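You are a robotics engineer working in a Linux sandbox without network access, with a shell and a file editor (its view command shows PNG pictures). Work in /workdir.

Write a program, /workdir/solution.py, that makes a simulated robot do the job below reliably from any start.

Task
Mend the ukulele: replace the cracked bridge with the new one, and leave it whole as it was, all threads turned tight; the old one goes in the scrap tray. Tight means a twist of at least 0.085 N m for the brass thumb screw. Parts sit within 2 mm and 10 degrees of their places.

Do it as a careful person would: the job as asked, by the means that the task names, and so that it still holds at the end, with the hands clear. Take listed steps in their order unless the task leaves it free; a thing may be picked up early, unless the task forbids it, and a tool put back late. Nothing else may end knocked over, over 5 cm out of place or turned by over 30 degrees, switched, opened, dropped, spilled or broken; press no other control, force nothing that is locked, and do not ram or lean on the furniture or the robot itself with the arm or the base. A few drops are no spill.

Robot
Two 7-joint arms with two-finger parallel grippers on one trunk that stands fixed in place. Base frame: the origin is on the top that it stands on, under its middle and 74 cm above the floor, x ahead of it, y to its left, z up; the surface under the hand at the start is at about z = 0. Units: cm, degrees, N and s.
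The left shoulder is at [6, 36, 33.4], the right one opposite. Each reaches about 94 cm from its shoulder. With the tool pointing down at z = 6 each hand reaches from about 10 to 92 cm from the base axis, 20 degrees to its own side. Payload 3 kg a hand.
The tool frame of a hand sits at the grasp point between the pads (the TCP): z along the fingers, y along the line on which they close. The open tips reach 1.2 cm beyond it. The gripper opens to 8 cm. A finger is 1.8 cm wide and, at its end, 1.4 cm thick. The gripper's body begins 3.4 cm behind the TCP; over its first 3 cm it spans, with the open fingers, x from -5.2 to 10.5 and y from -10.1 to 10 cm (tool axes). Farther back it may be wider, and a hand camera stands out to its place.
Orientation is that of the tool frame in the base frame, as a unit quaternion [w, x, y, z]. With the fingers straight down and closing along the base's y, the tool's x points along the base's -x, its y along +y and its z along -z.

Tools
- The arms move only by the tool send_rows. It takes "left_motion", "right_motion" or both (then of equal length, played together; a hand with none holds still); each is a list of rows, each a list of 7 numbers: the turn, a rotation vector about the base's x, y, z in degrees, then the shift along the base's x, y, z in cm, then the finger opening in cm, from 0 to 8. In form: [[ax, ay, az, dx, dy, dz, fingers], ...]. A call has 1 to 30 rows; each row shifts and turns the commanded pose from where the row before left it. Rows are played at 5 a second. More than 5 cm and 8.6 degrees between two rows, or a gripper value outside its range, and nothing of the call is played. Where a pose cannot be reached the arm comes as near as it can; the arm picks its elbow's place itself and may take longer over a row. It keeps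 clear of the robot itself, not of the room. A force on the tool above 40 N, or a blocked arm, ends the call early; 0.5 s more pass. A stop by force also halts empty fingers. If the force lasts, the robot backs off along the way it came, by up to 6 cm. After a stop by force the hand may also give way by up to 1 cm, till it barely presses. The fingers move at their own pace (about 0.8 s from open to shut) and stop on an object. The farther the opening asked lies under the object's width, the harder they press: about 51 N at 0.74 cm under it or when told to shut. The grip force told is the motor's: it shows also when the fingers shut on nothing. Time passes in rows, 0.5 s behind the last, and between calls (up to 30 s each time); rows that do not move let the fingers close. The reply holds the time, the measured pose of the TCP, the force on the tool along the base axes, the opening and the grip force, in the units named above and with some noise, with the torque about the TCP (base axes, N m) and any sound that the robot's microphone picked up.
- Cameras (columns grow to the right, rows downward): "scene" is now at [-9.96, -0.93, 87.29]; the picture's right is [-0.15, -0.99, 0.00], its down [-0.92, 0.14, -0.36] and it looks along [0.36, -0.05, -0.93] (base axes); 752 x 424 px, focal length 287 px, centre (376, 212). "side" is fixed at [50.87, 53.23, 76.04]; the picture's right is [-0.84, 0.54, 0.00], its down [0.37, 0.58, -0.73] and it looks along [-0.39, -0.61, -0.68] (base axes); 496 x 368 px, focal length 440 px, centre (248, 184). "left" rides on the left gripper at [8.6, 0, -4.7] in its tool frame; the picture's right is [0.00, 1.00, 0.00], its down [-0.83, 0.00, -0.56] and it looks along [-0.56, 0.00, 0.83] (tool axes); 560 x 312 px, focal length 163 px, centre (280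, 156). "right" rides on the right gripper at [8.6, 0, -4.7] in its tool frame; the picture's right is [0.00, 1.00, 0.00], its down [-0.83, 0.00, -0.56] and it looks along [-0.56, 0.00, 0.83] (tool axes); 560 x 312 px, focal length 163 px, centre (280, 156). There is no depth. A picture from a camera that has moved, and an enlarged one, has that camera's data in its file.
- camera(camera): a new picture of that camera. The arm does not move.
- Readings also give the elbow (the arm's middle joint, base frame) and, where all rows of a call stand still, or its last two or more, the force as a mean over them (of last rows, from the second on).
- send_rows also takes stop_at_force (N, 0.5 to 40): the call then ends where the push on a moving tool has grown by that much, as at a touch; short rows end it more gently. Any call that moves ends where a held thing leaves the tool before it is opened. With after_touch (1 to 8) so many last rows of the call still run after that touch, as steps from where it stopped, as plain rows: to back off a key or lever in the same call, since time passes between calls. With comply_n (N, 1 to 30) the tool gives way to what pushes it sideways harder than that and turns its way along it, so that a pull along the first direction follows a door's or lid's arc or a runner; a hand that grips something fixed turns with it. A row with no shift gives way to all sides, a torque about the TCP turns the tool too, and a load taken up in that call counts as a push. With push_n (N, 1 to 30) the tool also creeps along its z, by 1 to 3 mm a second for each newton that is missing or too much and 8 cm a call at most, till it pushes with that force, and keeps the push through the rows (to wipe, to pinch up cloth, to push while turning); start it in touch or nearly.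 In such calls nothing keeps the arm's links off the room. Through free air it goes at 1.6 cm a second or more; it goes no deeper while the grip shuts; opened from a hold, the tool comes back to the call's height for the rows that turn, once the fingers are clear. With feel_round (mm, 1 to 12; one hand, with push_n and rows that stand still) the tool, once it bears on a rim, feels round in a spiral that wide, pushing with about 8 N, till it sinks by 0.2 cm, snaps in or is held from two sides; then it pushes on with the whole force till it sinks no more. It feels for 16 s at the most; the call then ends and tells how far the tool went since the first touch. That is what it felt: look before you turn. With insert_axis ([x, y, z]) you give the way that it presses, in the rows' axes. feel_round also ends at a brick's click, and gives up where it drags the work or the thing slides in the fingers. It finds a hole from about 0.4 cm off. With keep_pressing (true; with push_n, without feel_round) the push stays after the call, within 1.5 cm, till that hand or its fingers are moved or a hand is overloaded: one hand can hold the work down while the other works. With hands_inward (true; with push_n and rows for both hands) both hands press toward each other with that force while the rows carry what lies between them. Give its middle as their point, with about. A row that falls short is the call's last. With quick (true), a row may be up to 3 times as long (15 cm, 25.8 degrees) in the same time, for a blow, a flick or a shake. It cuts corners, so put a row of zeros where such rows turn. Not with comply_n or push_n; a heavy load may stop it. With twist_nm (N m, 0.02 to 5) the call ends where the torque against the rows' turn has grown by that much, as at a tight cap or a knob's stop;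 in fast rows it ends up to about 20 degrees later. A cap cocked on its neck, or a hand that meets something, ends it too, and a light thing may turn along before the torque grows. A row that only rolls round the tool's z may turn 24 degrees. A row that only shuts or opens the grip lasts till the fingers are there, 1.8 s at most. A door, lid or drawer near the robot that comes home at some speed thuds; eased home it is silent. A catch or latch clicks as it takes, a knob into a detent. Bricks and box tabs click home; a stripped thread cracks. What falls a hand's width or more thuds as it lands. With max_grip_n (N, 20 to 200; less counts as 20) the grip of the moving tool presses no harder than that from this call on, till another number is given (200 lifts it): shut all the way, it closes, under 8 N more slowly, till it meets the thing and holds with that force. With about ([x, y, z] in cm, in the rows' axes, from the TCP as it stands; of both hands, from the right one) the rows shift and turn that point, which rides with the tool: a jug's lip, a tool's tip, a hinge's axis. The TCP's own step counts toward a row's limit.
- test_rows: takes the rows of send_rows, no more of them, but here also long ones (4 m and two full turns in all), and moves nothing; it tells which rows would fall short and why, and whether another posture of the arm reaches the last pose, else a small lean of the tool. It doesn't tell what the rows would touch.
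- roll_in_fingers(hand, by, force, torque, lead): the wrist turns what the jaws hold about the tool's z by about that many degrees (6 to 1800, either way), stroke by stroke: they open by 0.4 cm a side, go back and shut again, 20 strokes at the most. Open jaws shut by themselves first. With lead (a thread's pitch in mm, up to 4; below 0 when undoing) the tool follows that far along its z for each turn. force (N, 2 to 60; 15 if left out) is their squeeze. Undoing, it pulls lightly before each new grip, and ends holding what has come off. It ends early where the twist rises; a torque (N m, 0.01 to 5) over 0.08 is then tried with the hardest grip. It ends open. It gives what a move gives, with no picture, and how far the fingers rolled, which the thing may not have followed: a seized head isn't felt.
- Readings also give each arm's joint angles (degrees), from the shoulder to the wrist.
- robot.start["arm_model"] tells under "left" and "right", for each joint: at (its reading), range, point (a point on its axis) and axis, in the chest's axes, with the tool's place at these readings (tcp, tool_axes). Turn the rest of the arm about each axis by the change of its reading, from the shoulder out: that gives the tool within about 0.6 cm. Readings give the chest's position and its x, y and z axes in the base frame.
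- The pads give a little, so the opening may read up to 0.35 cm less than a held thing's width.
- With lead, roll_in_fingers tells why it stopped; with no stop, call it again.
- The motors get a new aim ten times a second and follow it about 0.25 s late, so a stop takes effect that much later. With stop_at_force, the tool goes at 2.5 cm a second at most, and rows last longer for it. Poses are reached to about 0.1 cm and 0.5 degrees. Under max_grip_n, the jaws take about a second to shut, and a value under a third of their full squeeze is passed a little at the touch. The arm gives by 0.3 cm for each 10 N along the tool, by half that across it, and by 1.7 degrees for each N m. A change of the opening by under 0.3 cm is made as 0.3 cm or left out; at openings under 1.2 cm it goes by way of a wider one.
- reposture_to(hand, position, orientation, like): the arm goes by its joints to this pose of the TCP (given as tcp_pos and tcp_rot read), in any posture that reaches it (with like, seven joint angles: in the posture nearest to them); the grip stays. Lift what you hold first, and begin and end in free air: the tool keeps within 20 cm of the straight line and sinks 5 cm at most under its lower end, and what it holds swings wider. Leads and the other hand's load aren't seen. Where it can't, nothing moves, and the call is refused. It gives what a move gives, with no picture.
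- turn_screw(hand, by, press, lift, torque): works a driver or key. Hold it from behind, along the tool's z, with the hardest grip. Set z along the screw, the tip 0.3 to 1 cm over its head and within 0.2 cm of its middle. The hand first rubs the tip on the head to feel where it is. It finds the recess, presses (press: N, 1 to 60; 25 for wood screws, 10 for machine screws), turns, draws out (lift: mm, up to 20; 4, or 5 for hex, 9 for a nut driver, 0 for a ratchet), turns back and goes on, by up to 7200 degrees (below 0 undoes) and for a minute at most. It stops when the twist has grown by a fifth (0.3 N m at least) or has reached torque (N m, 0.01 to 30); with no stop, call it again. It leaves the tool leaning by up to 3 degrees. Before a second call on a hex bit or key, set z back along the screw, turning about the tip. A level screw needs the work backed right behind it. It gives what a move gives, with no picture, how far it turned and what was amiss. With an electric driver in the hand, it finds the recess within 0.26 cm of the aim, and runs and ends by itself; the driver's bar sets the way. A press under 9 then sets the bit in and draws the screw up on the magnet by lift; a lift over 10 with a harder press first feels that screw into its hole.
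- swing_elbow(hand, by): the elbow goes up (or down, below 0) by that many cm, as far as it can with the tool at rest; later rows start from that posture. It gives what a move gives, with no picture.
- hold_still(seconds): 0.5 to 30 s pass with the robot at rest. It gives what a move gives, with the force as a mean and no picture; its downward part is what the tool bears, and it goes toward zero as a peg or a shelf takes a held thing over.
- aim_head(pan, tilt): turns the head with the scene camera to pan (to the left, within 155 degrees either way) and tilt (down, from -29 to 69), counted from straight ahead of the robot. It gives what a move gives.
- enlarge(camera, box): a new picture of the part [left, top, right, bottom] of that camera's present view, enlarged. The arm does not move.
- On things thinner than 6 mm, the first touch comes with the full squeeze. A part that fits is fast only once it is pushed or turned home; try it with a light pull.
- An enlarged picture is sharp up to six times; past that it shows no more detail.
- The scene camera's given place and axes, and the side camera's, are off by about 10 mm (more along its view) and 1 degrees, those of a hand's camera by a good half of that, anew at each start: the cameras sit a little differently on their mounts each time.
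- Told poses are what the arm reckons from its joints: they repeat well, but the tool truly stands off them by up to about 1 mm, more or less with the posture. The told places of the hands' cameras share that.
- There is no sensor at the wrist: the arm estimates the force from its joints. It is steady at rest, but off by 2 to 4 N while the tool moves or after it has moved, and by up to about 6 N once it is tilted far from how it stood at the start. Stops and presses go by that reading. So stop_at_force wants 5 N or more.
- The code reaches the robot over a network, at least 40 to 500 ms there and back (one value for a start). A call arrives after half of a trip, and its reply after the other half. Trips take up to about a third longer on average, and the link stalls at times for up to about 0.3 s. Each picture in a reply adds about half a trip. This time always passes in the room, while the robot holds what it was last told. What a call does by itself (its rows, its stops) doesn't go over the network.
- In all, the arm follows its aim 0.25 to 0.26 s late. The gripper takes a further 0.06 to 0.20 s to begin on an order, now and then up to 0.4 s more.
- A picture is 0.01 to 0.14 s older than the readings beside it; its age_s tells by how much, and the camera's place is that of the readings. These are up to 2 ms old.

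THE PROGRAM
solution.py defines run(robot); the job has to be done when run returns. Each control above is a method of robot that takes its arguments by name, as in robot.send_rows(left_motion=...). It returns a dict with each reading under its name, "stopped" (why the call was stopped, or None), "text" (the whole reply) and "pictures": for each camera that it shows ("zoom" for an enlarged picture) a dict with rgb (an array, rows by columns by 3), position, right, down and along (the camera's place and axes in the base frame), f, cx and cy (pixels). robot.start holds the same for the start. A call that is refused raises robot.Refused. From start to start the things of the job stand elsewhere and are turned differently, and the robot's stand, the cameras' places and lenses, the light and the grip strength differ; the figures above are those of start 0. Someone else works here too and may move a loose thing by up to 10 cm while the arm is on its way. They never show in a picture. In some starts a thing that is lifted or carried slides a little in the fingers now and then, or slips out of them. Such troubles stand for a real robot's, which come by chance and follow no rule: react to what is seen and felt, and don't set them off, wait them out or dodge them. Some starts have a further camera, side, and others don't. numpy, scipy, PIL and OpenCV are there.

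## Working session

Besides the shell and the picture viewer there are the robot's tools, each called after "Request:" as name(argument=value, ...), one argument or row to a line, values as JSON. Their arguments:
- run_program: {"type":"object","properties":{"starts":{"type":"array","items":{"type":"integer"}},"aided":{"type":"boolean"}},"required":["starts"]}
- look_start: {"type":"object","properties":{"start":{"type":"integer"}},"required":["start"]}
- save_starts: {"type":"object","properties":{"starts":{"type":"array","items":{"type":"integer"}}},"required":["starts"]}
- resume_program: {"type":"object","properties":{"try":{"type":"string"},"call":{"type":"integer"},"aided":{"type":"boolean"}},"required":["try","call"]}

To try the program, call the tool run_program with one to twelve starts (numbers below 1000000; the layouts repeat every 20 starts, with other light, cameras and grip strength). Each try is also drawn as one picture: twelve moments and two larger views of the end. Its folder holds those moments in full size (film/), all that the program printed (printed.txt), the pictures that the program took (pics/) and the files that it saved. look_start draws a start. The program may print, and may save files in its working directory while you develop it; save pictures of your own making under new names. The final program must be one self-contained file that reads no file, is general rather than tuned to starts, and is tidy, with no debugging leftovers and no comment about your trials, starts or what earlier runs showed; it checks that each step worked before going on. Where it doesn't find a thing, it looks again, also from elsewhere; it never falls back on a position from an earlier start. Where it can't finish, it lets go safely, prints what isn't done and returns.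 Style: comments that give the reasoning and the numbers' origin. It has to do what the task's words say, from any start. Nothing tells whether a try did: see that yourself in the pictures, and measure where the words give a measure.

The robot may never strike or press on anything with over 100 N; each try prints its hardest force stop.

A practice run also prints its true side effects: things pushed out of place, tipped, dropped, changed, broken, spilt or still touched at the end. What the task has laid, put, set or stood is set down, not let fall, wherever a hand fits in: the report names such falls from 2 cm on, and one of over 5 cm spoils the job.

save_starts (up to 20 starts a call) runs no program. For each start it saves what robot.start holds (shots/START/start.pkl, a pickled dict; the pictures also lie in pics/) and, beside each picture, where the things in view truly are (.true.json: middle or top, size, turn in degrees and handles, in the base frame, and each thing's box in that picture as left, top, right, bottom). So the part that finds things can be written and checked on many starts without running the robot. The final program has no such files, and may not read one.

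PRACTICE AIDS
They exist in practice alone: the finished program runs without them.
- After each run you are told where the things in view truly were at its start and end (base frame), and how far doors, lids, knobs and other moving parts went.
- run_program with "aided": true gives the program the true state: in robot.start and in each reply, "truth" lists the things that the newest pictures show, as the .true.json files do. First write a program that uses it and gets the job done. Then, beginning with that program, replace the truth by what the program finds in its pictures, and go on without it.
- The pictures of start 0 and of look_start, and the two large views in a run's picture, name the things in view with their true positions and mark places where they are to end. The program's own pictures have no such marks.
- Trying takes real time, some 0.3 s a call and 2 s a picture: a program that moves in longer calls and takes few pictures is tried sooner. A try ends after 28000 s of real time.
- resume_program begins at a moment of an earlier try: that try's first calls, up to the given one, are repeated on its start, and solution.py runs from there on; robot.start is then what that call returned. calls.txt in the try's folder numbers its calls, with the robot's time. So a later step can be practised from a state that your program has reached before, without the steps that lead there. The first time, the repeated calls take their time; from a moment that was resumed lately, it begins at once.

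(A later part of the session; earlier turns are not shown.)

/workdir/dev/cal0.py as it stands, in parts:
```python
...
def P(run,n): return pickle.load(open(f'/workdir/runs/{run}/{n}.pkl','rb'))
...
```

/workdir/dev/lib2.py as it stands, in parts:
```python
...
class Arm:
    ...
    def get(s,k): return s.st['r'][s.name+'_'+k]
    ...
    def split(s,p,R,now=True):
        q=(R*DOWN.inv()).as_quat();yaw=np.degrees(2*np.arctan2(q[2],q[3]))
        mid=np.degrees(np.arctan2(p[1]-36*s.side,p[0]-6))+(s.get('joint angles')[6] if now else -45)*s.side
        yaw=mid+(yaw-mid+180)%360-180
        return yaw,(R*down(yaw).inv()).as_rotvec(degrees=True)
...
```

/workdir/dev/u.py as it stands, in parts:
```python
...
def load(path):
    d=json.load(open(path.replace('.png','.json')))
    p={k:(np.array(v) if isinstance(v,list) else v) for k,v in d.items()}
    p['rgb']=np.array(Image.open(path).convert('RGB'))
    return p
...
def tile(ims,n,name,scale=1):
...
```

```bash
cd /workdir; grep -v '^left\|^chest\|^head' runs/012_start5/log.txt | sed -n 2,24p | cut -c1-200; paste <(grep False runs/012_start5/log.txt) <(grep False runs/012_start9/log.txt) <(grep False runs/012_start16/log.txt) | sed 's/False/|/g'; tail -qn2 runs/012*/log.txt; grep True runs/012*/log.txt
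```

```text
undone 15.8 [22.02 -9.29  7.76] 120.4 [-0.1 -0.1] F [-1.0, 1.5, -0.7] Tz 0.11 w 1.3 18.0 [ 52   0   7 171   0   9 -61] 
   pic x [('brass', [22.0, -9.3, 6.3], -30.0, 0)]
time: 18.8
right_tcp_pos: [22.0, -9.3, 7.76]
right_tcp_rot: [0.0, 0.794, -0.607, 0.001]
right_contact_force: [0.6, -0.6, 1.0]
right_mean force: [-0.83, 0.77, 1.04]
right_ft_torque: [-0.11, -0.1, 0.0]
right_grip_width: 1.3
right_gripper_force: 18.3
right_joint angles: [51.2, -0.4, 7.9, 171.1, -0.2, 9.3, -46.0]
right_elbow: [10.09, -29.09, 65.1]
right joints allow a turn about the tool's z of: [160.0, -160.0]
time: 24.0
right_tcp_pos: [22.01, -9.3, 7.76]
right_tcp_rot: [0.0, 0.794, -0.607, 0.001]
right_contact_force: [0.6, 0.5, 0.6]
right_mean force: [-0.68, 0.79, 0.98]
right_ft_torque: [-0.09, -0.12, 0.01]
right_grip_width: 1.3
right_gripper_force: 17.6
right_joint angles: [51.2, -0.4, 7.9, 171.1, -0.2, 9.4, -45.9]
right_elbow: [10.09, -29.09, 65.1]
105.2 -45.0 0.0 [-0.02, 0.01] 7.76 0.6 17.6 |	105.4 -45.0 0.11 [0.1, 0.09] 7.83 4.2 28.9 |	105.0 -45.0 0.09 [0.08, 0.07] 7.63 2.1 40.0 |
90.2 -60.0 -0.02 [-0.04, -0.05] 7.75 -0.6 17.8 |	90.3 -60.0 0.07 [0.05, 0.05] 7.83 3.9 28.1 |	90.2 -59.0 0.08 [0.09, 0.09] 7.62 2.6 40.0 |
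75.0 -75.0 0.05 [0.07, 0.03] 7.75 1.0 17.6 |	75.2 -75.0 0.08 [0.1, 0.06] 7.83 0.4 28.3 |	75.0 -74.0 0.16 [0.15, 0.15] 7.62 1.3 39.8 |
65.2 -85.0 0.13 [0.09, 0.16] 7.75 -1.1 17.7 |	64.9 -85.0 -0.02 [0.06, 0.04] 7.83 3.8 28.1 |	64.8 -85.0 -0.02 [-0.01, -0.02] 7.62 1.2 40.1 |
60.2 -90.0 0.19 [0.21, 0.19] 7.74 -1.0 17.9 |	60.0 -90.0 0.01 [0.07, 0.02] 7.83 4.9 28.1 |	59.8 -89.0 0.1 [0.08, 0.06] 7.62 0.2 39.7 |
55.2 -95.0 0.03 [0.1, 0.04] 7.74 1.3 17.8 |	55.1 -95.0 0.03 [0.0, -0.01] 7.83 4.7 28.4 |	55.0 -94.0 0.01 [0.03, 0.04] 7.62 0.6 39.6 |
50.4 -95.0 -0.01 [0.09, 0.08] 7.74 0.8 17.8 |	49.9 -98.0 0.09 [-0.02, 0.06] 7.84 3.5 28.6 |	50.2 -99.0 -0.03 [-0.02, -0.02] 7.62 1.1 39.8 |
45.0 -94.0 0.05 [0.03, -0.03] 7.74 2.2 20.2 |	45.0 -97.0 -0.03 [0.0, 0.01] 7.85 4.0 27.1 |	44.9 -104.0 0.07 [0.06, -0.03] 7.61 1.2 40.0 |
40.2 -95.0 0.15 [0.15, 0.16] 7.74 -0.8 20.4 |	40.0 -97.0 0.01 [0.01, 0.05] 7.85 3.1 27.1 |	39.8 -108.0 0.06 [0.04, 0.02] 7.61 1.2 40.2 |
35.0 -99.0 0.23 [0.16, 0.23] 7.73 0.3 19.5 |	35.4 -99.0 0.0 [0.05, 0.05] 7.85 4.9 27.5 |	35.0 -108.0 -0.05 [-0.08, -0.09] 7.61 1.1 40.4 |
30.1 -102.0 0.06 [0.11, 0.09] 7.73 0.5 20.6 |	30.3 -102.0 0.06 [0.08, 0.07] 7.85 4.3 27.7 |	29.7 -108.0 0.1 [0.09, 0.05] 7.61 0.9 40.0 |
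25.3 -106.0 0.1 [0.08, 0.1] 7.74 -0.4 19.9 |	25.1 -107.0 0.05 [0.09, 0.08] 7.85 4.7 28.3 |	25.0 -110.0 0.02 [0.05, 0.07] 7.61 0.7 40.3 |
20.3 -108.0 0.03 [0.04, -0.04] 7.74 2.2 19.0 |	20.3 -110.0 0.03 [0.06, 0.0] 7.85 4.9 27.8 |	19.8 -114.0 0.17 [0.11, 0.12] 7.61 1.4 40.2 |
15.2 -109.0 0.09 [0.09, 0.0] 7.74 -0.8 20.1 |	15.2 -110.0 0.15 [0.12, 0.11] 7.85 3.8 27.2 |	14.8 -117.0 0.04 [0.09, 0.04] 7.61 0.8 39.8 |
10.3 -109.0 0.08 [0.12, 0.08] 7.74 -0.6 20.5 |	10.1 -110.0 0.19 [0.16, 0.19] 7.85 3.9 28.1 |	10.1 -121.0 0.18 [0.19, 0.17] 7.61 1.4 39.5 |
5.3 -108.0 -0.13 [-0.13, -0.09] 7.74 -0.1 19.7 |	5.0 -110.0 0.12 [0.16, 0.14] 7.85 4.2 26.9 |	4.9 -122.0 0.13 [0.15, 0.14] 7.61 0.3 40.2 |
0.5 -108.0 -0.05 [-0.06, -0.05] 7.74 0.5 19.6 |	0.0 -110.0 0.2 [0.2, 0.19] 7.85 5.3 27.5 |	-0.1 -122.0 0.12 [0.06, 0.09] 7.61 0.2 40.3 |
   pic x [('brass', [32.1, -9.3, 6.2], -122.0, 0)]
   pic x [('brass', [32.1, -9.3, 6.2], -122.0, 0)]
   pic x [('brass', [22.0, -9.3, 6.2], -108.0, 0)]
   pic x [('brass', [22.0, -9.3, 6.2], -108.0, 0)]
   pic x [('brass', [27.0, -9.3, 6.2], -109.0, 0)]
   pic x [('brass', [27.0, -9.3, 6.2], -109.0, 0)]
```

```bash
cd /workdir && ls . dev runs && cat dev/u.py dev/lib2.py
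```

```text
.:
dev
pics
runs
shots
solution.py
start0

dev:
cal0.py
lib.py
lib2.py
seq.py
seq2.py
show.sh
u.py

runs:
002_start0
003_start0
004_start3
005_start3
006_start0
007_start0
008_start2
009_start2
009_start3
009_start7
010_start2
010_start3
010_start7
011_start1
011_start5
011_start9
012_start16
012_start5
012_start9
import pickle,json,glob,numpy as np,cv2
from PIL import Image
def load(path):
    d=json.load(open(path.replace('.png','.json')))
    p={k:(np.array(v) if isinstance(v,list) else v) for k,v in d.items()}
    p['rgb']=np.array(Image.open(path).convert('RGB'))
    return p
def start(s): return pickle.load(open(f'/workdir/shots/{s}/start.pkl','rb'))
def proj(p,P):
    d=np.asarray(P,float)-p['position']
    z=d@p['along']
    return np.stack([p['cx']+p['f']*(d@p['right'])/z,p['cy']+p['f']*(d@p['down'])/z],-1)
def back(p,uv,z):
    uv=np.asarray(uv,float)
    d=p['along']+((uv[...,0:1]-p['cx'])*p['right']+(uv[...,1:2]-p['cy'])*p['down'])/p['f']
    return p['position']+d*((z-p['position'][2])/d[...,2:3])
def top(p,x0,x1,y0,y1,z,s,grid=0):
    X,Y=np.meshgrid(np.arange(x1,x0,-1/s),np.arange(y1,y0,-1/s),indexing='ij')
    uv=proj(p,np.stack([X,Y,X*0+z],-1)).astype(np.float32)-.5
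    im=cv2.remap(p['rgb'],uv[...,0],uv[...,1],cv2.INTER_LINEAR)
    if grid:
        for x in np.arange(np.ceil(x0/grid)*grid,x1,grid):
            r=int((x1-x)*s); im[min(r,len(im)-1),::4]=(0,255,255); cv2.putText(im,f'{x:g}',(2,r-2),0,.35,(255,255,0))
        for y in np.arange(np.ceil(y0/grid)*grid,y1,grid):
            c=int((y1-y)*s); im[::4,min(c,im.shape[1]-1)]=(0,255,255); cv2.putText(im,f'{y:g}',(c+2,10),0,.35,(255,255,0))
    return im
def tile(ims,n,name,scale=1):
    ims=[np.array(Image.open(i).convert('RGB')) if isinstance(i,str) else i for i in ims]
    ims=[np.dstack([i]*3) if i.ndim==2 else i for i in ims]
    if scale!=1: ims=[cv2.resize(i,None,fx=scale,fy=scale,interpolation=cv2.INTER_AREA) for i in ims]
    h=max(i.shape[0] for i in ims);w=max(i.shape[1] for i in ims)
    out=np.zeros((h*((len(ims)+n-1)//n),w*n,3),np.uint8)
    for k,i in enumerate(ims): out[k//n*h:k//n*h+i.shape[0],k%n*w:k%n*w+i.shape[1]]=i
    Image.fromarray(out).save('/workdir/pics/'+name+'.png')
import numpy as np, cv2, pickle
from scipy.spatial.transform import Rotation as Rot
np.set_printoptions(precision=2,suppress=True,linewidth=250)
def log(*a): print(*a,file=open('log.txt','a'))
DOWN=Rot.from_matrix(np.diag([-1.,1.,-1.]))
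PARK=[55,-25,-100,85,-25,88,0]
def rz(a): return Rot.from_euler('z',a,degrees=True)
def down(yaw=0,lean=0): return rz(yaw)*Rot.from_euler('y',lean,degrees=True)*DOWN
def at(p,z): return np.array([p[0],p[1],z],float)
class Arm:
    def __init__(s,robot,name,st):
        s.robot,s.name,s.st=robot,name,st
        s.side=1 if name=='left' else -1
        s.open=min(8,round(s.get('grip_width'),1)) if s.get('gripper_force')<3 else 0
        s.sync()
    def sync(s): s.aim=(s.pos,s.rot)
    def get(s,k): return s.st['r'][s.name+'_'+k]
    @property
    def pos(s): return np.array(s.get('tcp_pos'))
    @property
    def rot(s): return Rot.from_quat(np.roll(s.get('tcp_rot'),-1))
    def call(s,tool,**k):
        r=getattr(s.robot,tool)(**k)
        if s.name+'_tcp_pos' in r: s.st['r']=r
        if tool!='send_rows': s.sync()
        if r['stopped'] or 'sound' in r['text']: s.show('!!'+tool)
        return r
    def rows(s,rows,**k):
        r=s.call('send_rows',**{s.name+'_motion':[[float(v) for v in r] for r in rows]},**k)
        p,R=s.aim
        for w in rows: p=p+w[3:6];R=Rot.from_rotvec(w[:3],degrees=True)*R
        s.aim=(p,R);s.open=rows[-1][6]
        if r['stopped'] or 'push_n' in k or np.linalg.norm(p-s.pos)>.35: s.sync()
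        return r
    def split(s,p,R,now=True):
        q=(R*DOWN.inv()).as_quat();yaw=np.degrees(2*np.arctan2(q[2],q[3]))
        mid=np.degrees(np.arctan2(p[1]-36*s.side,p[0]-6))+(s.get('joint angles')[6] if now else -45)*s.side
        yaw=mid+(yaw-mid+180)%360-180
        return yaw,(R*down(yaw).inv()).as_rotvec(degrees=True)
    def path(s,poses,step=4.5,turn=8):
        p,R=s.aim;rows=[];y1,t1=s.split(p,R)
        for q,S in poses:
            y0,t0=y1,t1
            if S is not None: y1,t1=s.split(q,S,False)
            n=max(1,int(np.ceil(max(np.linalg.norm(q-p)/step,(abs(y1-y0)+np.linalg.norm(t1-t0))/turn))))
            for i in range(1,n+1):
                N=Rot.from_rotvec(t0+(t1-t0)*i/n,degrees=True)*down(y0+(y1-y0)*i/n)
                rows.append([*(N*R.inv()).as_rotvec(degrees=True),*((q-p)/n),s.open]);R=N
            p=q
        return rows
    def go(s,*poses,op=None,step=4.5,turn=8,still=0,**k):
        if op is not None: s.open=op
        rows=s.path(poses,step,turn)+[[0]*6+[s.open]]*still
        for i in range(0,len(rows),30):
            r=s.rows(rows[i:i+30],**k)
            if r['stopped']: break
        if np.linalg.norm(poses[-1][0]-s.pos)>.3 and not r['stopped']: s.show('!!short')
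        return r
    def fine(s,p,R=None):
        for i in range(3):
            e=p-s.pos
            log('  fine',e)
            if np.linalg.norm(e[:2])<.035: break
            s.rows([[0,0,0,e[0],e[1],.15*(-1)**i,s.open]]); 
        s.aim=(at(p,s.aim[0][2]),s.aim[1])
    def grip(s,op,**k): return s.rows([[0]*6+[op]],**k)
    def show(s,tag=''):
        r=s.st['r'];y,t=s.split(s.pos,s.rot)
        extra=[l for l in r['text'].split('\n') if not l.startswith(('left_','right_','time','chest','head','left joints allow','right joints allow'))]
        log(tag,r['time'],s.pos,round(y,1),t[:2].round(1),'F',s.get('contact_force'),'Tz',s.get('ft_torque')[2],'w',s.get('grip_width'),s.get('gripper_force'),np.round(s.get('joint angles')).astype(int),extra or '')
    def fk(s,q,m):
        p=np.array(m['tcp']);R=Rot.from_matrix(np.array(m['tool_axes']).T)
        for i in reversed(range(7)):
            T=Rot.from_rotvec(np.array(m['axis'][i])*(q[i]-m['at'][i]),degrees=True)
            p=T.apply(p-m['point'][i])+m['point'][i];R=T*R
        return p+s.st['r']['chest position'],R
    def posture(s,q):
        p,R=s.fk(q,s.robot.start['arm_model'][s.name])
        return s.call('reposture_to',hand=s.name,position=p.tolist(),orientation=np.roll(R.as_quat(),1).tolist(),like=[float(v) for v in q])
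    def test(s,*poses):
        rows=s.path(poses,100,40)
        return s.robot.test_rows(**{s.name+'_motion':[[float(v) for v in r] for r in rows]})['text']
def arms(robot):
    st={'r':robot.start}
    if 'left_tcp_pos' not in robot.start: st['r']=robot.hold_still(seconds=0.5)
    return Arm(robot,'left',st),Arm(robot,'right',st)
def zoom(a,P,k,tag):
    d=a.rot.inv().apply(np.array(P)-a.pos)-[8.6,0,-4.7]
    z=d@[-.562,0,.827];u=280+162.6*d[1]/z;v=156+162.6*(d@[-.827,0,-.562])/z
    w,h=280/k,156/k
    u=np.clip(u,w,560-w);v=np.clip(v,h,312-h)
    r=a.robot.enlarge(camera=a.name,box=[int(round(x)) for x in (u-w,v-h,u+w,v+h)])
    pickle.dump(dict(r['pictures']['zoom'],tcp=a.pos,rot=a.rot.as_matrix(),truth=r.get('truth')),open(tag+'.pkl','wb'))
    T=[t for t in r.get('truth',[]) if any(n in t['name'] for n in('thumb','bridge','cover plate')) and np.linalg.norm(np.array(t['centre'])-P)<3]
    log('   pic',tag,[(t['name'][:5],t['centre'],t['yaw'],t['tilt']) for t in T])
    return r
def thing(r,n): return [t for t in r['truth'] if t['name']==n][0]
HUB=[52,-25,0,128,0,77,0]
```

```bash
cd /workdir && cat dev/seq.py dev/cal0.py; cat dev/show.sh; ls shots/0 shots/0/pics; cat shots/0/pics/*scene.true.json
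```

```text
def unscrew(R,s,hole,tag,yaws):
    R.go((at(s,11),down(0)),op=3);R.fine(at(s,11))
    R.go((at(s,7.7),down(0)),step=1);R.show('on screw')
    zoom(R,at(s,6.8),5,tag+'_on')
    for i in range(5):
        r=R.call('roll_in_fingers',hand='right',by=-1800,lead=-0.7,force=25);R.show('roll')
        if R.get('grip_width')<1.6: break
        R.open=2.4
        y=R.split(R.pos,R.rot)[0];n=int(y//23)+1
        R.rows([[*R.rot.apply([0,0,y/n]),0,0,0,2.4]]*n)
    R.open=0
    R.go((at(R.pos,11.5),None),step=1);R.show('lifted')
    zoom(R,R.pos-[0,0,1],6,tag+'_held')
    for y in yaws:
        t=R.test((at(hole,11.5),down(y)),(at(hole,2.6),down(y)));log(y,t)
        if 'every row' in t: break
    R.go((at(hole,11.5),down(y)),(at(hole,7),down(y)))
    zoom(R,at(hole,1.6),4,tag+'_block')
    R.go((at(hole,4.3),down(y)),step=1);R.fine(at(hole,4.3))
    zoom(R,at(hole,2.3),6,tag+'_overhole')
    R.go((at(hole,2.6),down(y)),step=.15,stop_at_force=6);R.show('in block')
    R.grip(2.4)
    zoom(R,at(hole,2),6,tag+'_inblock')
    R.go((at(hole,12),None))
def run(robot):
    L,R=arms(robot)
    c=at(thing(robot.start,'cover plate')['centre'],0)
    nb=thing(robot.start,'new bridge')
    for a in (L,R): a.go((at(a.pos,48),None),op=3)
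    for a in (L,R): a.posture(PARK)
    robot.aim_head(pan=0,tilt=65)
    r=robot.enlarge(camera='scene',box=[188,106,564,318]);pickle.dump(dict(r['pictures']['zoom'],truth=r['truth']),open('scene.pkl','wb'))
    R.posture(HUB);R.show('hub')
    for i,(y,z) in enumerate(((150,16),(75,20),(0,15))):
        R.go((at(c,z),down(y)),still=1);zoom(R,at(c,6.3),1.8,f'cal{i}')
    unscrew(R,c+[0,7.3,0],c+[-6,20.5,0],'sa',(60,75,90,105,120))
    unscrew(R,c+[0,-7.3,0],c+[-6,16.5,0],'sb',(60,75,90,105,120))
    R.go((at(c,15),down(0)),op=4,still=1);c2=at(thing(zoom(R,at(c,6.3),1.8,'plate0'),'cover plate')['centre'],0)
    R.go((at(c2,7.8),down(0)),step=2);R.grip(0);R.show('plate grip')
    zoom(R,at(c2,6.3),1.3,'plate_grip')
    R.go((at(c2,9),None),step=.4,stop_at_force=12);R.go((at(c2,12),None));R.show('plate up')
    zoom(R,R.pos-[0,0,1.3],1.3,'plate_held')
    rest=np.array([c[0]-17.5,16,0])
    R.go((at(rest+[12,-2,0],12),down(50)),(at(rest,12),down(60)),(at(rest,3),down(60)))
    R.go((at(rest,1.5),None),step=.15,stop_at_force=6);R.show('plate down');R.grip(4)
    R.go((at(rest,12),None));zoom(R,at(rest,.8),2,'plate_rest')
    R.go((at(rest+[12,-2,0],14),down(50)),(at(c,14),down(0)),still=1);zoom(R,at(c,5.5),2,'well_old')
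    R.go((at(c+[5,-8,0],42),down(45)));R.posture(PARK)
    L.posture(HUB)
    L.go((at(c,12),down(0,-15)),op=2.5,still=1);ob=at(thing(zoom(L,at(c,5.5),3,'old'),'cracked bridge')['centre'],0)
    L.go((at(ob,7.1),None),step=1);L.grip(0,max_grip_n=30);L.show('old grip');zoom(L,at(ob,5.8),4,'old_grip')
    L.go((at(ob,8),None),step=.4,stop_at_force=12);L.go((at(ob,11),None));zoom(L,L.pos-[0,0,1],4,'old_held')
    tr=c+[-7,-21.5,0]
    log(L.test((at(tr,11),down(-115,-15)),(at(tr,2),down(-115,-15))))
    L.go((at(tr,13),down(-115,-15)));zoom(L,at(tr,1),2,'tray')
    L.go((at(tr,6),None));L.go((at(tr,1.8),None),step=.2,stop_at_force=6);L.show('tray');L.grip(2)
    L.go((at(tr,13),None));zoom(L,at(tr,1),3,'old_tray')
    L.go((at(c+[5,0,0],25),down(-60)),(at(c+[5,8,0],42),down(-45)));L.posture(PARK)
    r=robot.enlarge(camera='scene',box=[188,106,564,318]);pickle.dump(dict(r['pictures']['zoom'],truth=r['truth']),open('scene2.pkl','wb'))
    nb=thing(r,'new bridge');b=np.array(nb['centre'])
    R.posture(HUB);R.go((at(c,14),down(0)),op=2.5,still=1);zoom(R,at(c,5.5),2,'well');zoom(R,at(c,5.2),5,'ring')
    y=(nb['yaw']+20)%180-20
    R.go((at(b,14),down(y)),(at(b,8),down(y)),still=1);nb=thing(zoom(R,b,3,'new'),'new bridge');b=np.array(nb['centre']);y=(nb['yaw']+20)%180-20
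    R.go((at(b,8),down(y)));R.go((at(b,1.9),None),stop_at_force=8);R.grip(0);R.show('new grip')
    R.go((at(b,11),None));zoom(R,R.pos-[0,0,1],4,'new_held')
    R.go((at(ob,11),down(0)),(at(ob,8),None));R.fine(at(ob,8));zoom(R,R.pos-[0,0,1.5],3,'new_over')
    R.go((at(ob,6.3),None),step=.15,stop_at_force=6);R.show('seated');R.grip(2.5)
    R.go((at(ob,13),None));zoom(R,at(ob,5.5),4,'new_in')
    R.go((at(rest+[12,-2,0],12),down(50)),(at(rest,10),down(60)),op=4);t=thing(zoom(R,at(rest,.8),2,'plate_rest2'),'cover plate')
    rest=at(t['centre'],0);y=(t['yaw']+90)%180
    R.go((at(rest,10),down(y)),(at(rest,2.3),down(y)),step=2);R.grip(0);R.show('plate grip')
    R.go((at(rest,12),None),(at(rest+[12,-2,0],12),down(50)),(at(ob,12),down(0)),(at(ob,9.2),down(0)));R.fine(at(ob,9.2))
    zoom(R,R.pos-[0,0,1.3],1.3,'plate_over')
    R.go((at(ob,7.2),None),step=.15,stop_at_force=6);R.show('plate seated');R.grip(4)
    R.go((at(ob,15),None));c2=at(thing(zoom(R,at(ob,6.3),1.8,'plate_on'),'cover plate')['centre'],0)
    hole=c+[-6,16.5,0];s=c2+[0,-7.3,0]
    R.go((at(hole,12),down(75)),(at(hole,7),down(75)),op=3);zoom(R,at(hole,2),4,'sb_stand')
    R.go((at(hole,3.0),None),step=1);R.grip(0);R.go((at(hole,11.5),None));zoom(R,R.pos-[0,0,1],6,'sb_held2')
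    R.go((at(s,11.5),down(170)),(at(s,9.2),None));R.fine(at(s,9.2));zoom(R,at(s,7),6,'sb_overear')
    R.go((at(s,7.6),None),step=.1,stop_at_force=6);R.show('in ear')
    zoom(R,at(s,7),6,'sb_inear')
import sys; sys.path.insert(0,'/workdir/dev')
from u import *
from scipy.spatial.transform import Rotation as Rot
from scipy.optimize import least_squares
from scipy import ndimage as ni
np.set_printoptions(precision=3,suppress=True,linewidth=150)
def blobs(p,k=25,thr=.6):
    g=cv2.GaussianBlur(p['rgb'].astype(np.float32).mean(2),(0,0),.7)
    bg=cv2.morphologyEx(g,cv2.MORPH_CLOSE,cv2.getStructuringElement(cv2.MORPH_ELLIPSE,(k,k)))
    m=g/bg<thr
    lab,n=ni.label(m);out=[]
    for i in range(1,n+1):
        y,x=np.nonzero(lab==i)
        if len(x)<15: continue
        C=np.cov(x,y);a=4*np.pi*np.sqrt(max(np.linalg.det(C),0))
        if abs(len(x)/max(a,1e-6)-1)<.06: out.append((x.mean()+.5,y.mean()+.5))
    return np.array(out)
def corr(p,v):
    A=np.array([p['right'],p['down'],p['along']]).T
    B=A@Rot.from_rotvec(v[3:6],degrees=True).as_matrix()
    return dict(p,position=p['position']+A@v[:3],right=B[:,0],down=B[:,1],along=B[:,2])
M=np.array([(r*np.sin(np.radians(a)),s*r*np.cos(np.radians(a))) for s in(1,-1) for r,A in((5.2,np.arange(-60,61,15)),(4,np.arange(-45,46,22.5))) for a in A])
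def P(run,n): return pickle.load(open(f'/workdir/runs/{run}/{n}.pkl','rb'))
def calib(run,c):
    obs=[]
    for n in range(3):
        p=P(run,f'cal{n}');uv=blobs(p);q=back(p,uv,6.3)[:,:2]-c
        best=max(((np.exp(-np.linalg.norm(q[:,None]-M*s-[a,c],axis=2)**2/.05).sum(),a,c,s) for a in np.arange(-1.5,1.5,.1) for c in np.arange(-1.5,1.5,.1) for s in (.94,.97,1,1.03,1.06)))
        D=np.linalg.norm(q[:,None]-M*best[3]-best[1:3],axis=2);i,j=np.nonzero(D<.35);obs.append((p,uv[i],j))
    def res(v):
        X=Rot.from_euler('z',v[9],degrees=True).apply(np.c_[M,M[:,0]*0])+v[6:9]
        return np.concatenate([(proj(corr(p,v),X[j])-uv).ravel() for p,uv,j in obs])
    s=least_squares(res,np.r_[np.zeros(6),c,6.3,0],loss='soft_l1',f_scale=.5,bounds=([-9]*6+[-99,-99,6.299,-9],[9]*6+[99,99,6.301,9]));print(s.x,s.fun.std(),[len(o[1]) for o in obs]);return s.x
if __name__=='__main__':
    run='010_start7';v=calib(run,[22,-2]);calib('010_start2',[32,-2]);calib('010_start3',[22,3])
    C=lambda n:corr(P(run,n),v)
    tile([top(C('well'),14,30,-13,7,6.1,38,1),top(C('plate0'),14,30,-13,7,6.6,38,1),top(C('ring'),18,26,-7,3,5.3,76,1),top(C('ring'),18,26,-7,3,5.0,76,1)],2,'t')
#!/bin/bash
# show.sh [run prefix] [columns] [scale] [first] [last]: tiles the pictures of a run
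cd /workdir; d=$(ls -d runs/${1}* | tail -1); cd dev
python3 -c "
from u import *
f=[x for x in sorted(glob.glob('../$d/pics/*.png')) if '/000_' not in x][${4:-0}:${5:-None}];print('$d',[x.split('/')[-1][:3] for x in f])
tile(f,${2:-3},'t',${3:-1})"
shots/0:
pics
start.pkl

shots/0/pics:
000_left.json
000_left.png
000_left.true.json
000_right.json
000_right.png
000_right.true.json
000_scene.json
000_scene.png
000_scene.true.json
000_side.json
000_side.png
000_side.true.json
{"time_s": 0.0, "things": [{"name": "new bridge", "centre": [32.1, 17.3, 0.8], "size": [4.0, 4.0, 1.6], "yaw": -45.0, "tilt": 0, "foot_top_z": [0.0, 1.6], "box": [294, 194, 306, 205]}, {"name": "cover plate", "centre": [22.0, -2.0, 6.6], "size": [16.6, 13.6, 2.2], "yaw": -90.0, "tilt": 0, "foot_top_z": [5.5, 7.7], "box": [334, 192, 388, 234]}, {"name": "brass thumb screw", "centre": [22.0, 5.3, 6.2], "size": [1.4, 1.4, 2.1], "yaw": -90.0, "tilt": 0, "foot_top_z": [5.2, 7.3]}, {"name": "brass thumb screw", "centre": [22.0, -9.3, 6.2], "size": [1.4, 1.4, 2.1], "yaw": -90.0, "tilt": 0, "foot_top_z": [5.2, 7.3]}, {"name": "scrap tray", "top": [14.0, -25.5, 0.4], "size": [9.0, 7.0], "yaw": 90.0}, {"name": "resonator leaflet", "centre": [50.5, -17.6, 13.3], "size": [42.0, 19.3, 26.5], "yaw": -95.0, "tilt": 0, "foot_top_z": [0.0, 26.5], "box": [322, 63, 471, 166]}, {"name": "duster", "centre": [43.9, -64.2, 2.5], "corners": [[40.0, -54.4, 0.1], [42.4, -71.8, 0.5], [48.1, -71.1, 4.0], [45.2, -54.6, 0.1]], "top_z": 8.0, "own_corners": [[45.2, -54.6, 0.1], [40.9, -63.3, 0.1], [43.8, -70.8, 0.1], [42.8, -60.4, 4.2]], "lies_open": 0.16, "box": [497, 116, 549, 150]}, {"name": "polish bottle", "centre": [27.5, -53.5, 4.1], "size": [3.2, 3.2, 8.2], "yaw": -90.0, "tilt": 0, "foot_top_z": [0.0, 8.2], "box": [505, 167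, 524, 184]}, {"name": "pickup leaflet", "centre": [52.9, 50.0, 13.3], "size": [42.0, 19.3, 26.5], "yaw": -90.0, "tilt": 0, "foot_top_z": [0.0, 26.5], "box": [71, 82, 264, 193]}, {"name": "black screw coil", "centre": [32.5, 39.0, 0.6], "size": [6.8, 1.8, 1.1], "yaw": -90.0, "tilt": 0, "foot_top_z": [0.0, 1.1], "box": [222, 204, 244, 212]}]}
```

View /workdir/start0/pics/000_scene.png

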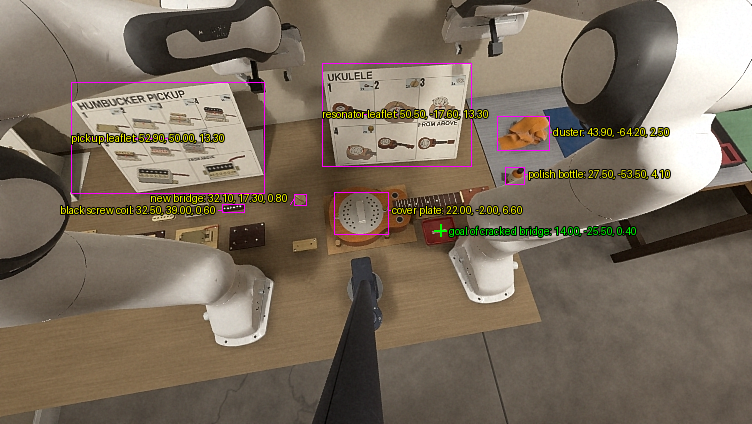

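View /workdir/start0/pics/000_side.png

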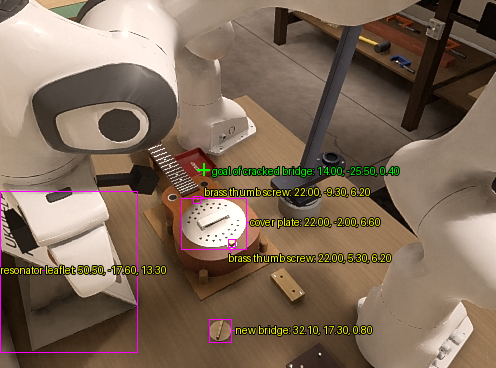

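```bash
cd /workdir && cat dev/seq2.py; cd dev; python3 -c "
from cal0 import *
for s in range(20):
    t=json.load(open(f'../shots/{s}/pics/000_scene.true.json'))['things']
    for f in glob.glob(f'../shots/{s}/pics/*.true.json'): t+=json.load(open(f))['things']
    d={x['name']:x for x in t}
    c=np.array(d['cover plate']['centre'][:2])
    g=lambda n:(np.round(np.array(d[n]['centre'][:2])-c,1).tolist(),d[n].get('yaw')) if n in d else None
    print(s,c,'new',g('new bridge'),'leaf',g('resonator leaflet'))
tile([P('010_start7','scene')['rgb'],P('010_start2','scene2')['rgb']],1,'t')
"
```

```text
def run(robot):
    L,R=arms(robot)
    c=at(thing(robot.start,'cover plate')['centre'],0)
    for a in (L,R): a.go((at(a.pos,48),None),op=2.2)
    L.posture(PARK);R.posture(HUB)
    s=c+[0,-7.3,0]
    g={22:20,27:30,32:200}[int(c[0])]
    R.go((at(s,11),down(60)));R.go((at(s,7.7),None),step=1,stop_at_force=6);R.show()
    R.grip(0,max_grip_n=g);R.rows([[0,0,15,0,0,0,0]]*4);R.show('undone');zoom(R,at(s,7),6,'x')
    for i,d in enumerate([15,15,15,10]+[5]*13):
        r=R.rows([[0,0,-d,0,0,0,0]]+[[0]*7]*10);a=R.get('ft_torque')[2]
        if i==0: log(r['text'])
        b=[R.call('hold_still',seconds=2)['right_ft_torque'][2] for k in range(2)]
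        if i==0: log(R.st['r']['text'])
        t=[t for t in robot.camera(camera='right')['truth'] if 'thumb' in t['name'] and t['centre'][1]<c[1]][0]
        log(round(R.split(R.pos,R.rot)[0],1),t['yaw'],a,b,R.pos[2],R.get('contact_force')[2],R.get('gripper_force'),'sound' in r['text'])
    R.grip(2.2);R.show();zoom(R,at(s,7),6,'x');R.call('hold_still',seconds=20);zoom(R,at(s,7),6,'x')
0 [22. -2.] new ([10.1, 19.3], -45.0) leaf ([28.5, -15.6], -95.0)
1 [32. -2.] new ([10.0, 24.9], -127.0) leaf ([28.8, -16.1], -88.0)
2 [32. -2.] new ([10.8, 23.3], 93.0) leaf ([28.0, -15.9], -98.0)
3 [22.  3.] new ([5.7, 17.9], 159.0) leaf ([24.0, 3.8], -95.0)
4 [32. -2.] new ([1.8, 18.3], -15.0) leaf ([21.8, -0.1], -88.0)
5 [22. -2.] new ([13.9, 15.6], -12.0) leaf ([23.0, -15.3], -87.0)
6 [22. -2.] new ([2.1, 23.8], 51.0) leaf ([25.6, -18.6], -104.0)
7 [22. -2.] new ([9.2, 22.3], 81.0) leaf ([25.6, -9.0], -79.0)
8 [32. -2.] new ([1.9, 14.9], -128.0) leaf ([29.6, 1.9], -92.0)
9 [27. -2.] new ([2.3, 25.1], -155.0) leaf ([27.8, 2.1], -83.0)
10 [22. -2.] new ([0.1, 15.9], -41.0) leaf ([27.0, -1.4], -101.0)
11 [27.  3.] new ([15.0, 14.2], 131.0) leaf ([21.3, -13.5], -92.0)
12 [27.  3.] new ([6.4, 19.4], -15.0) leaf ([24.2, -6.3], -89.0)
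13 [27.  3.] new ([8.4, 18.1], 86.0) leaf ([25.1, -6.3], -98.0)
14 [22. -2.] new ([1.4, 15.0], 97.0) leaf ([24.6, -4.6], -102.0)
15 [27.  3.] new ([4.5, 24.1], 158.0) leaf ([29.9, -2.3], -88.0)
16 [32. -2.] new ([12.3, 24.3], -37.0) leaf ([24.1, -2.5], -96.0)
17 [32.  3.] new ([13.9, 15.6], -90.0) leaf ([26.6, -16.6], -81.0)
18 [27. -2.] new ([-2.0, 25.3], 42.0) leaf ([21.6, 2.3], -89.0)
19 [22. -2.] new ([1.3, 20.6], 137.0) leaf ([27.4, -19.0], -88.0)
```

View /workdir/pics/t.png

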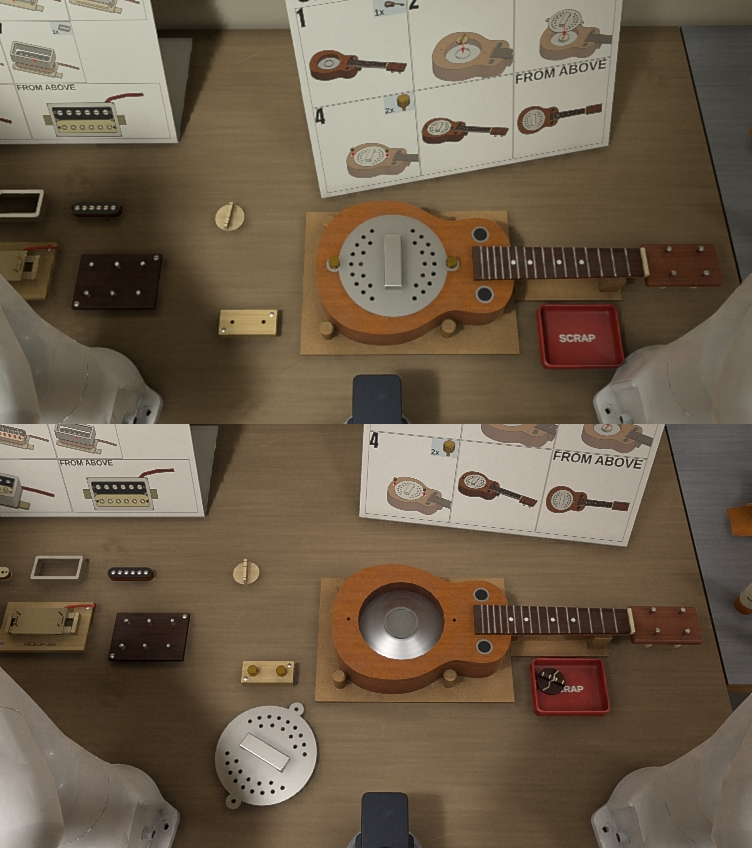

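```bash
cd /workdir/dev; ls ../runs/010_start7/*.pkl | xargs -n1 basename | tr '\n' ' '; python3 -c "
from cal0 import *
tile([P('010_start7',n)['rgb'] for n in 'cal0 cal1 sa_on sa_held sa_block sa_overhole plate_held well_old old_held ring new plate_over sb_stand sb_overear tray'.split()],3,'t',.85)
"
```

```text
cal0.pkl cal1.pkl cal2.pkl new.pkl new_held.pkl new_in.pkl new_over.pkl old.pkl old_grip.pkl old_held.pkl old_tray.pkl plate0.pkl plate_grip.pkl plate_held.pkl plate_on.pkl plate_over.pkl plate_rest.pkl plate_rest2.pkl ring.pkl sa_block.pkl sa_held.pkl sa_inblock.pkl sa_on.pkl sa_overhole.pkl sb_block.pkl sb_held.pkl sb_held2.pkl sb_inblock.pkl sb_inear.pkl sb_on.pkl sb_overear.pkl sb_overhole.pkl sb_stand.pkl scene.pkl scene2.pkl tray.pkl well.pkl well_old.pkl 
```

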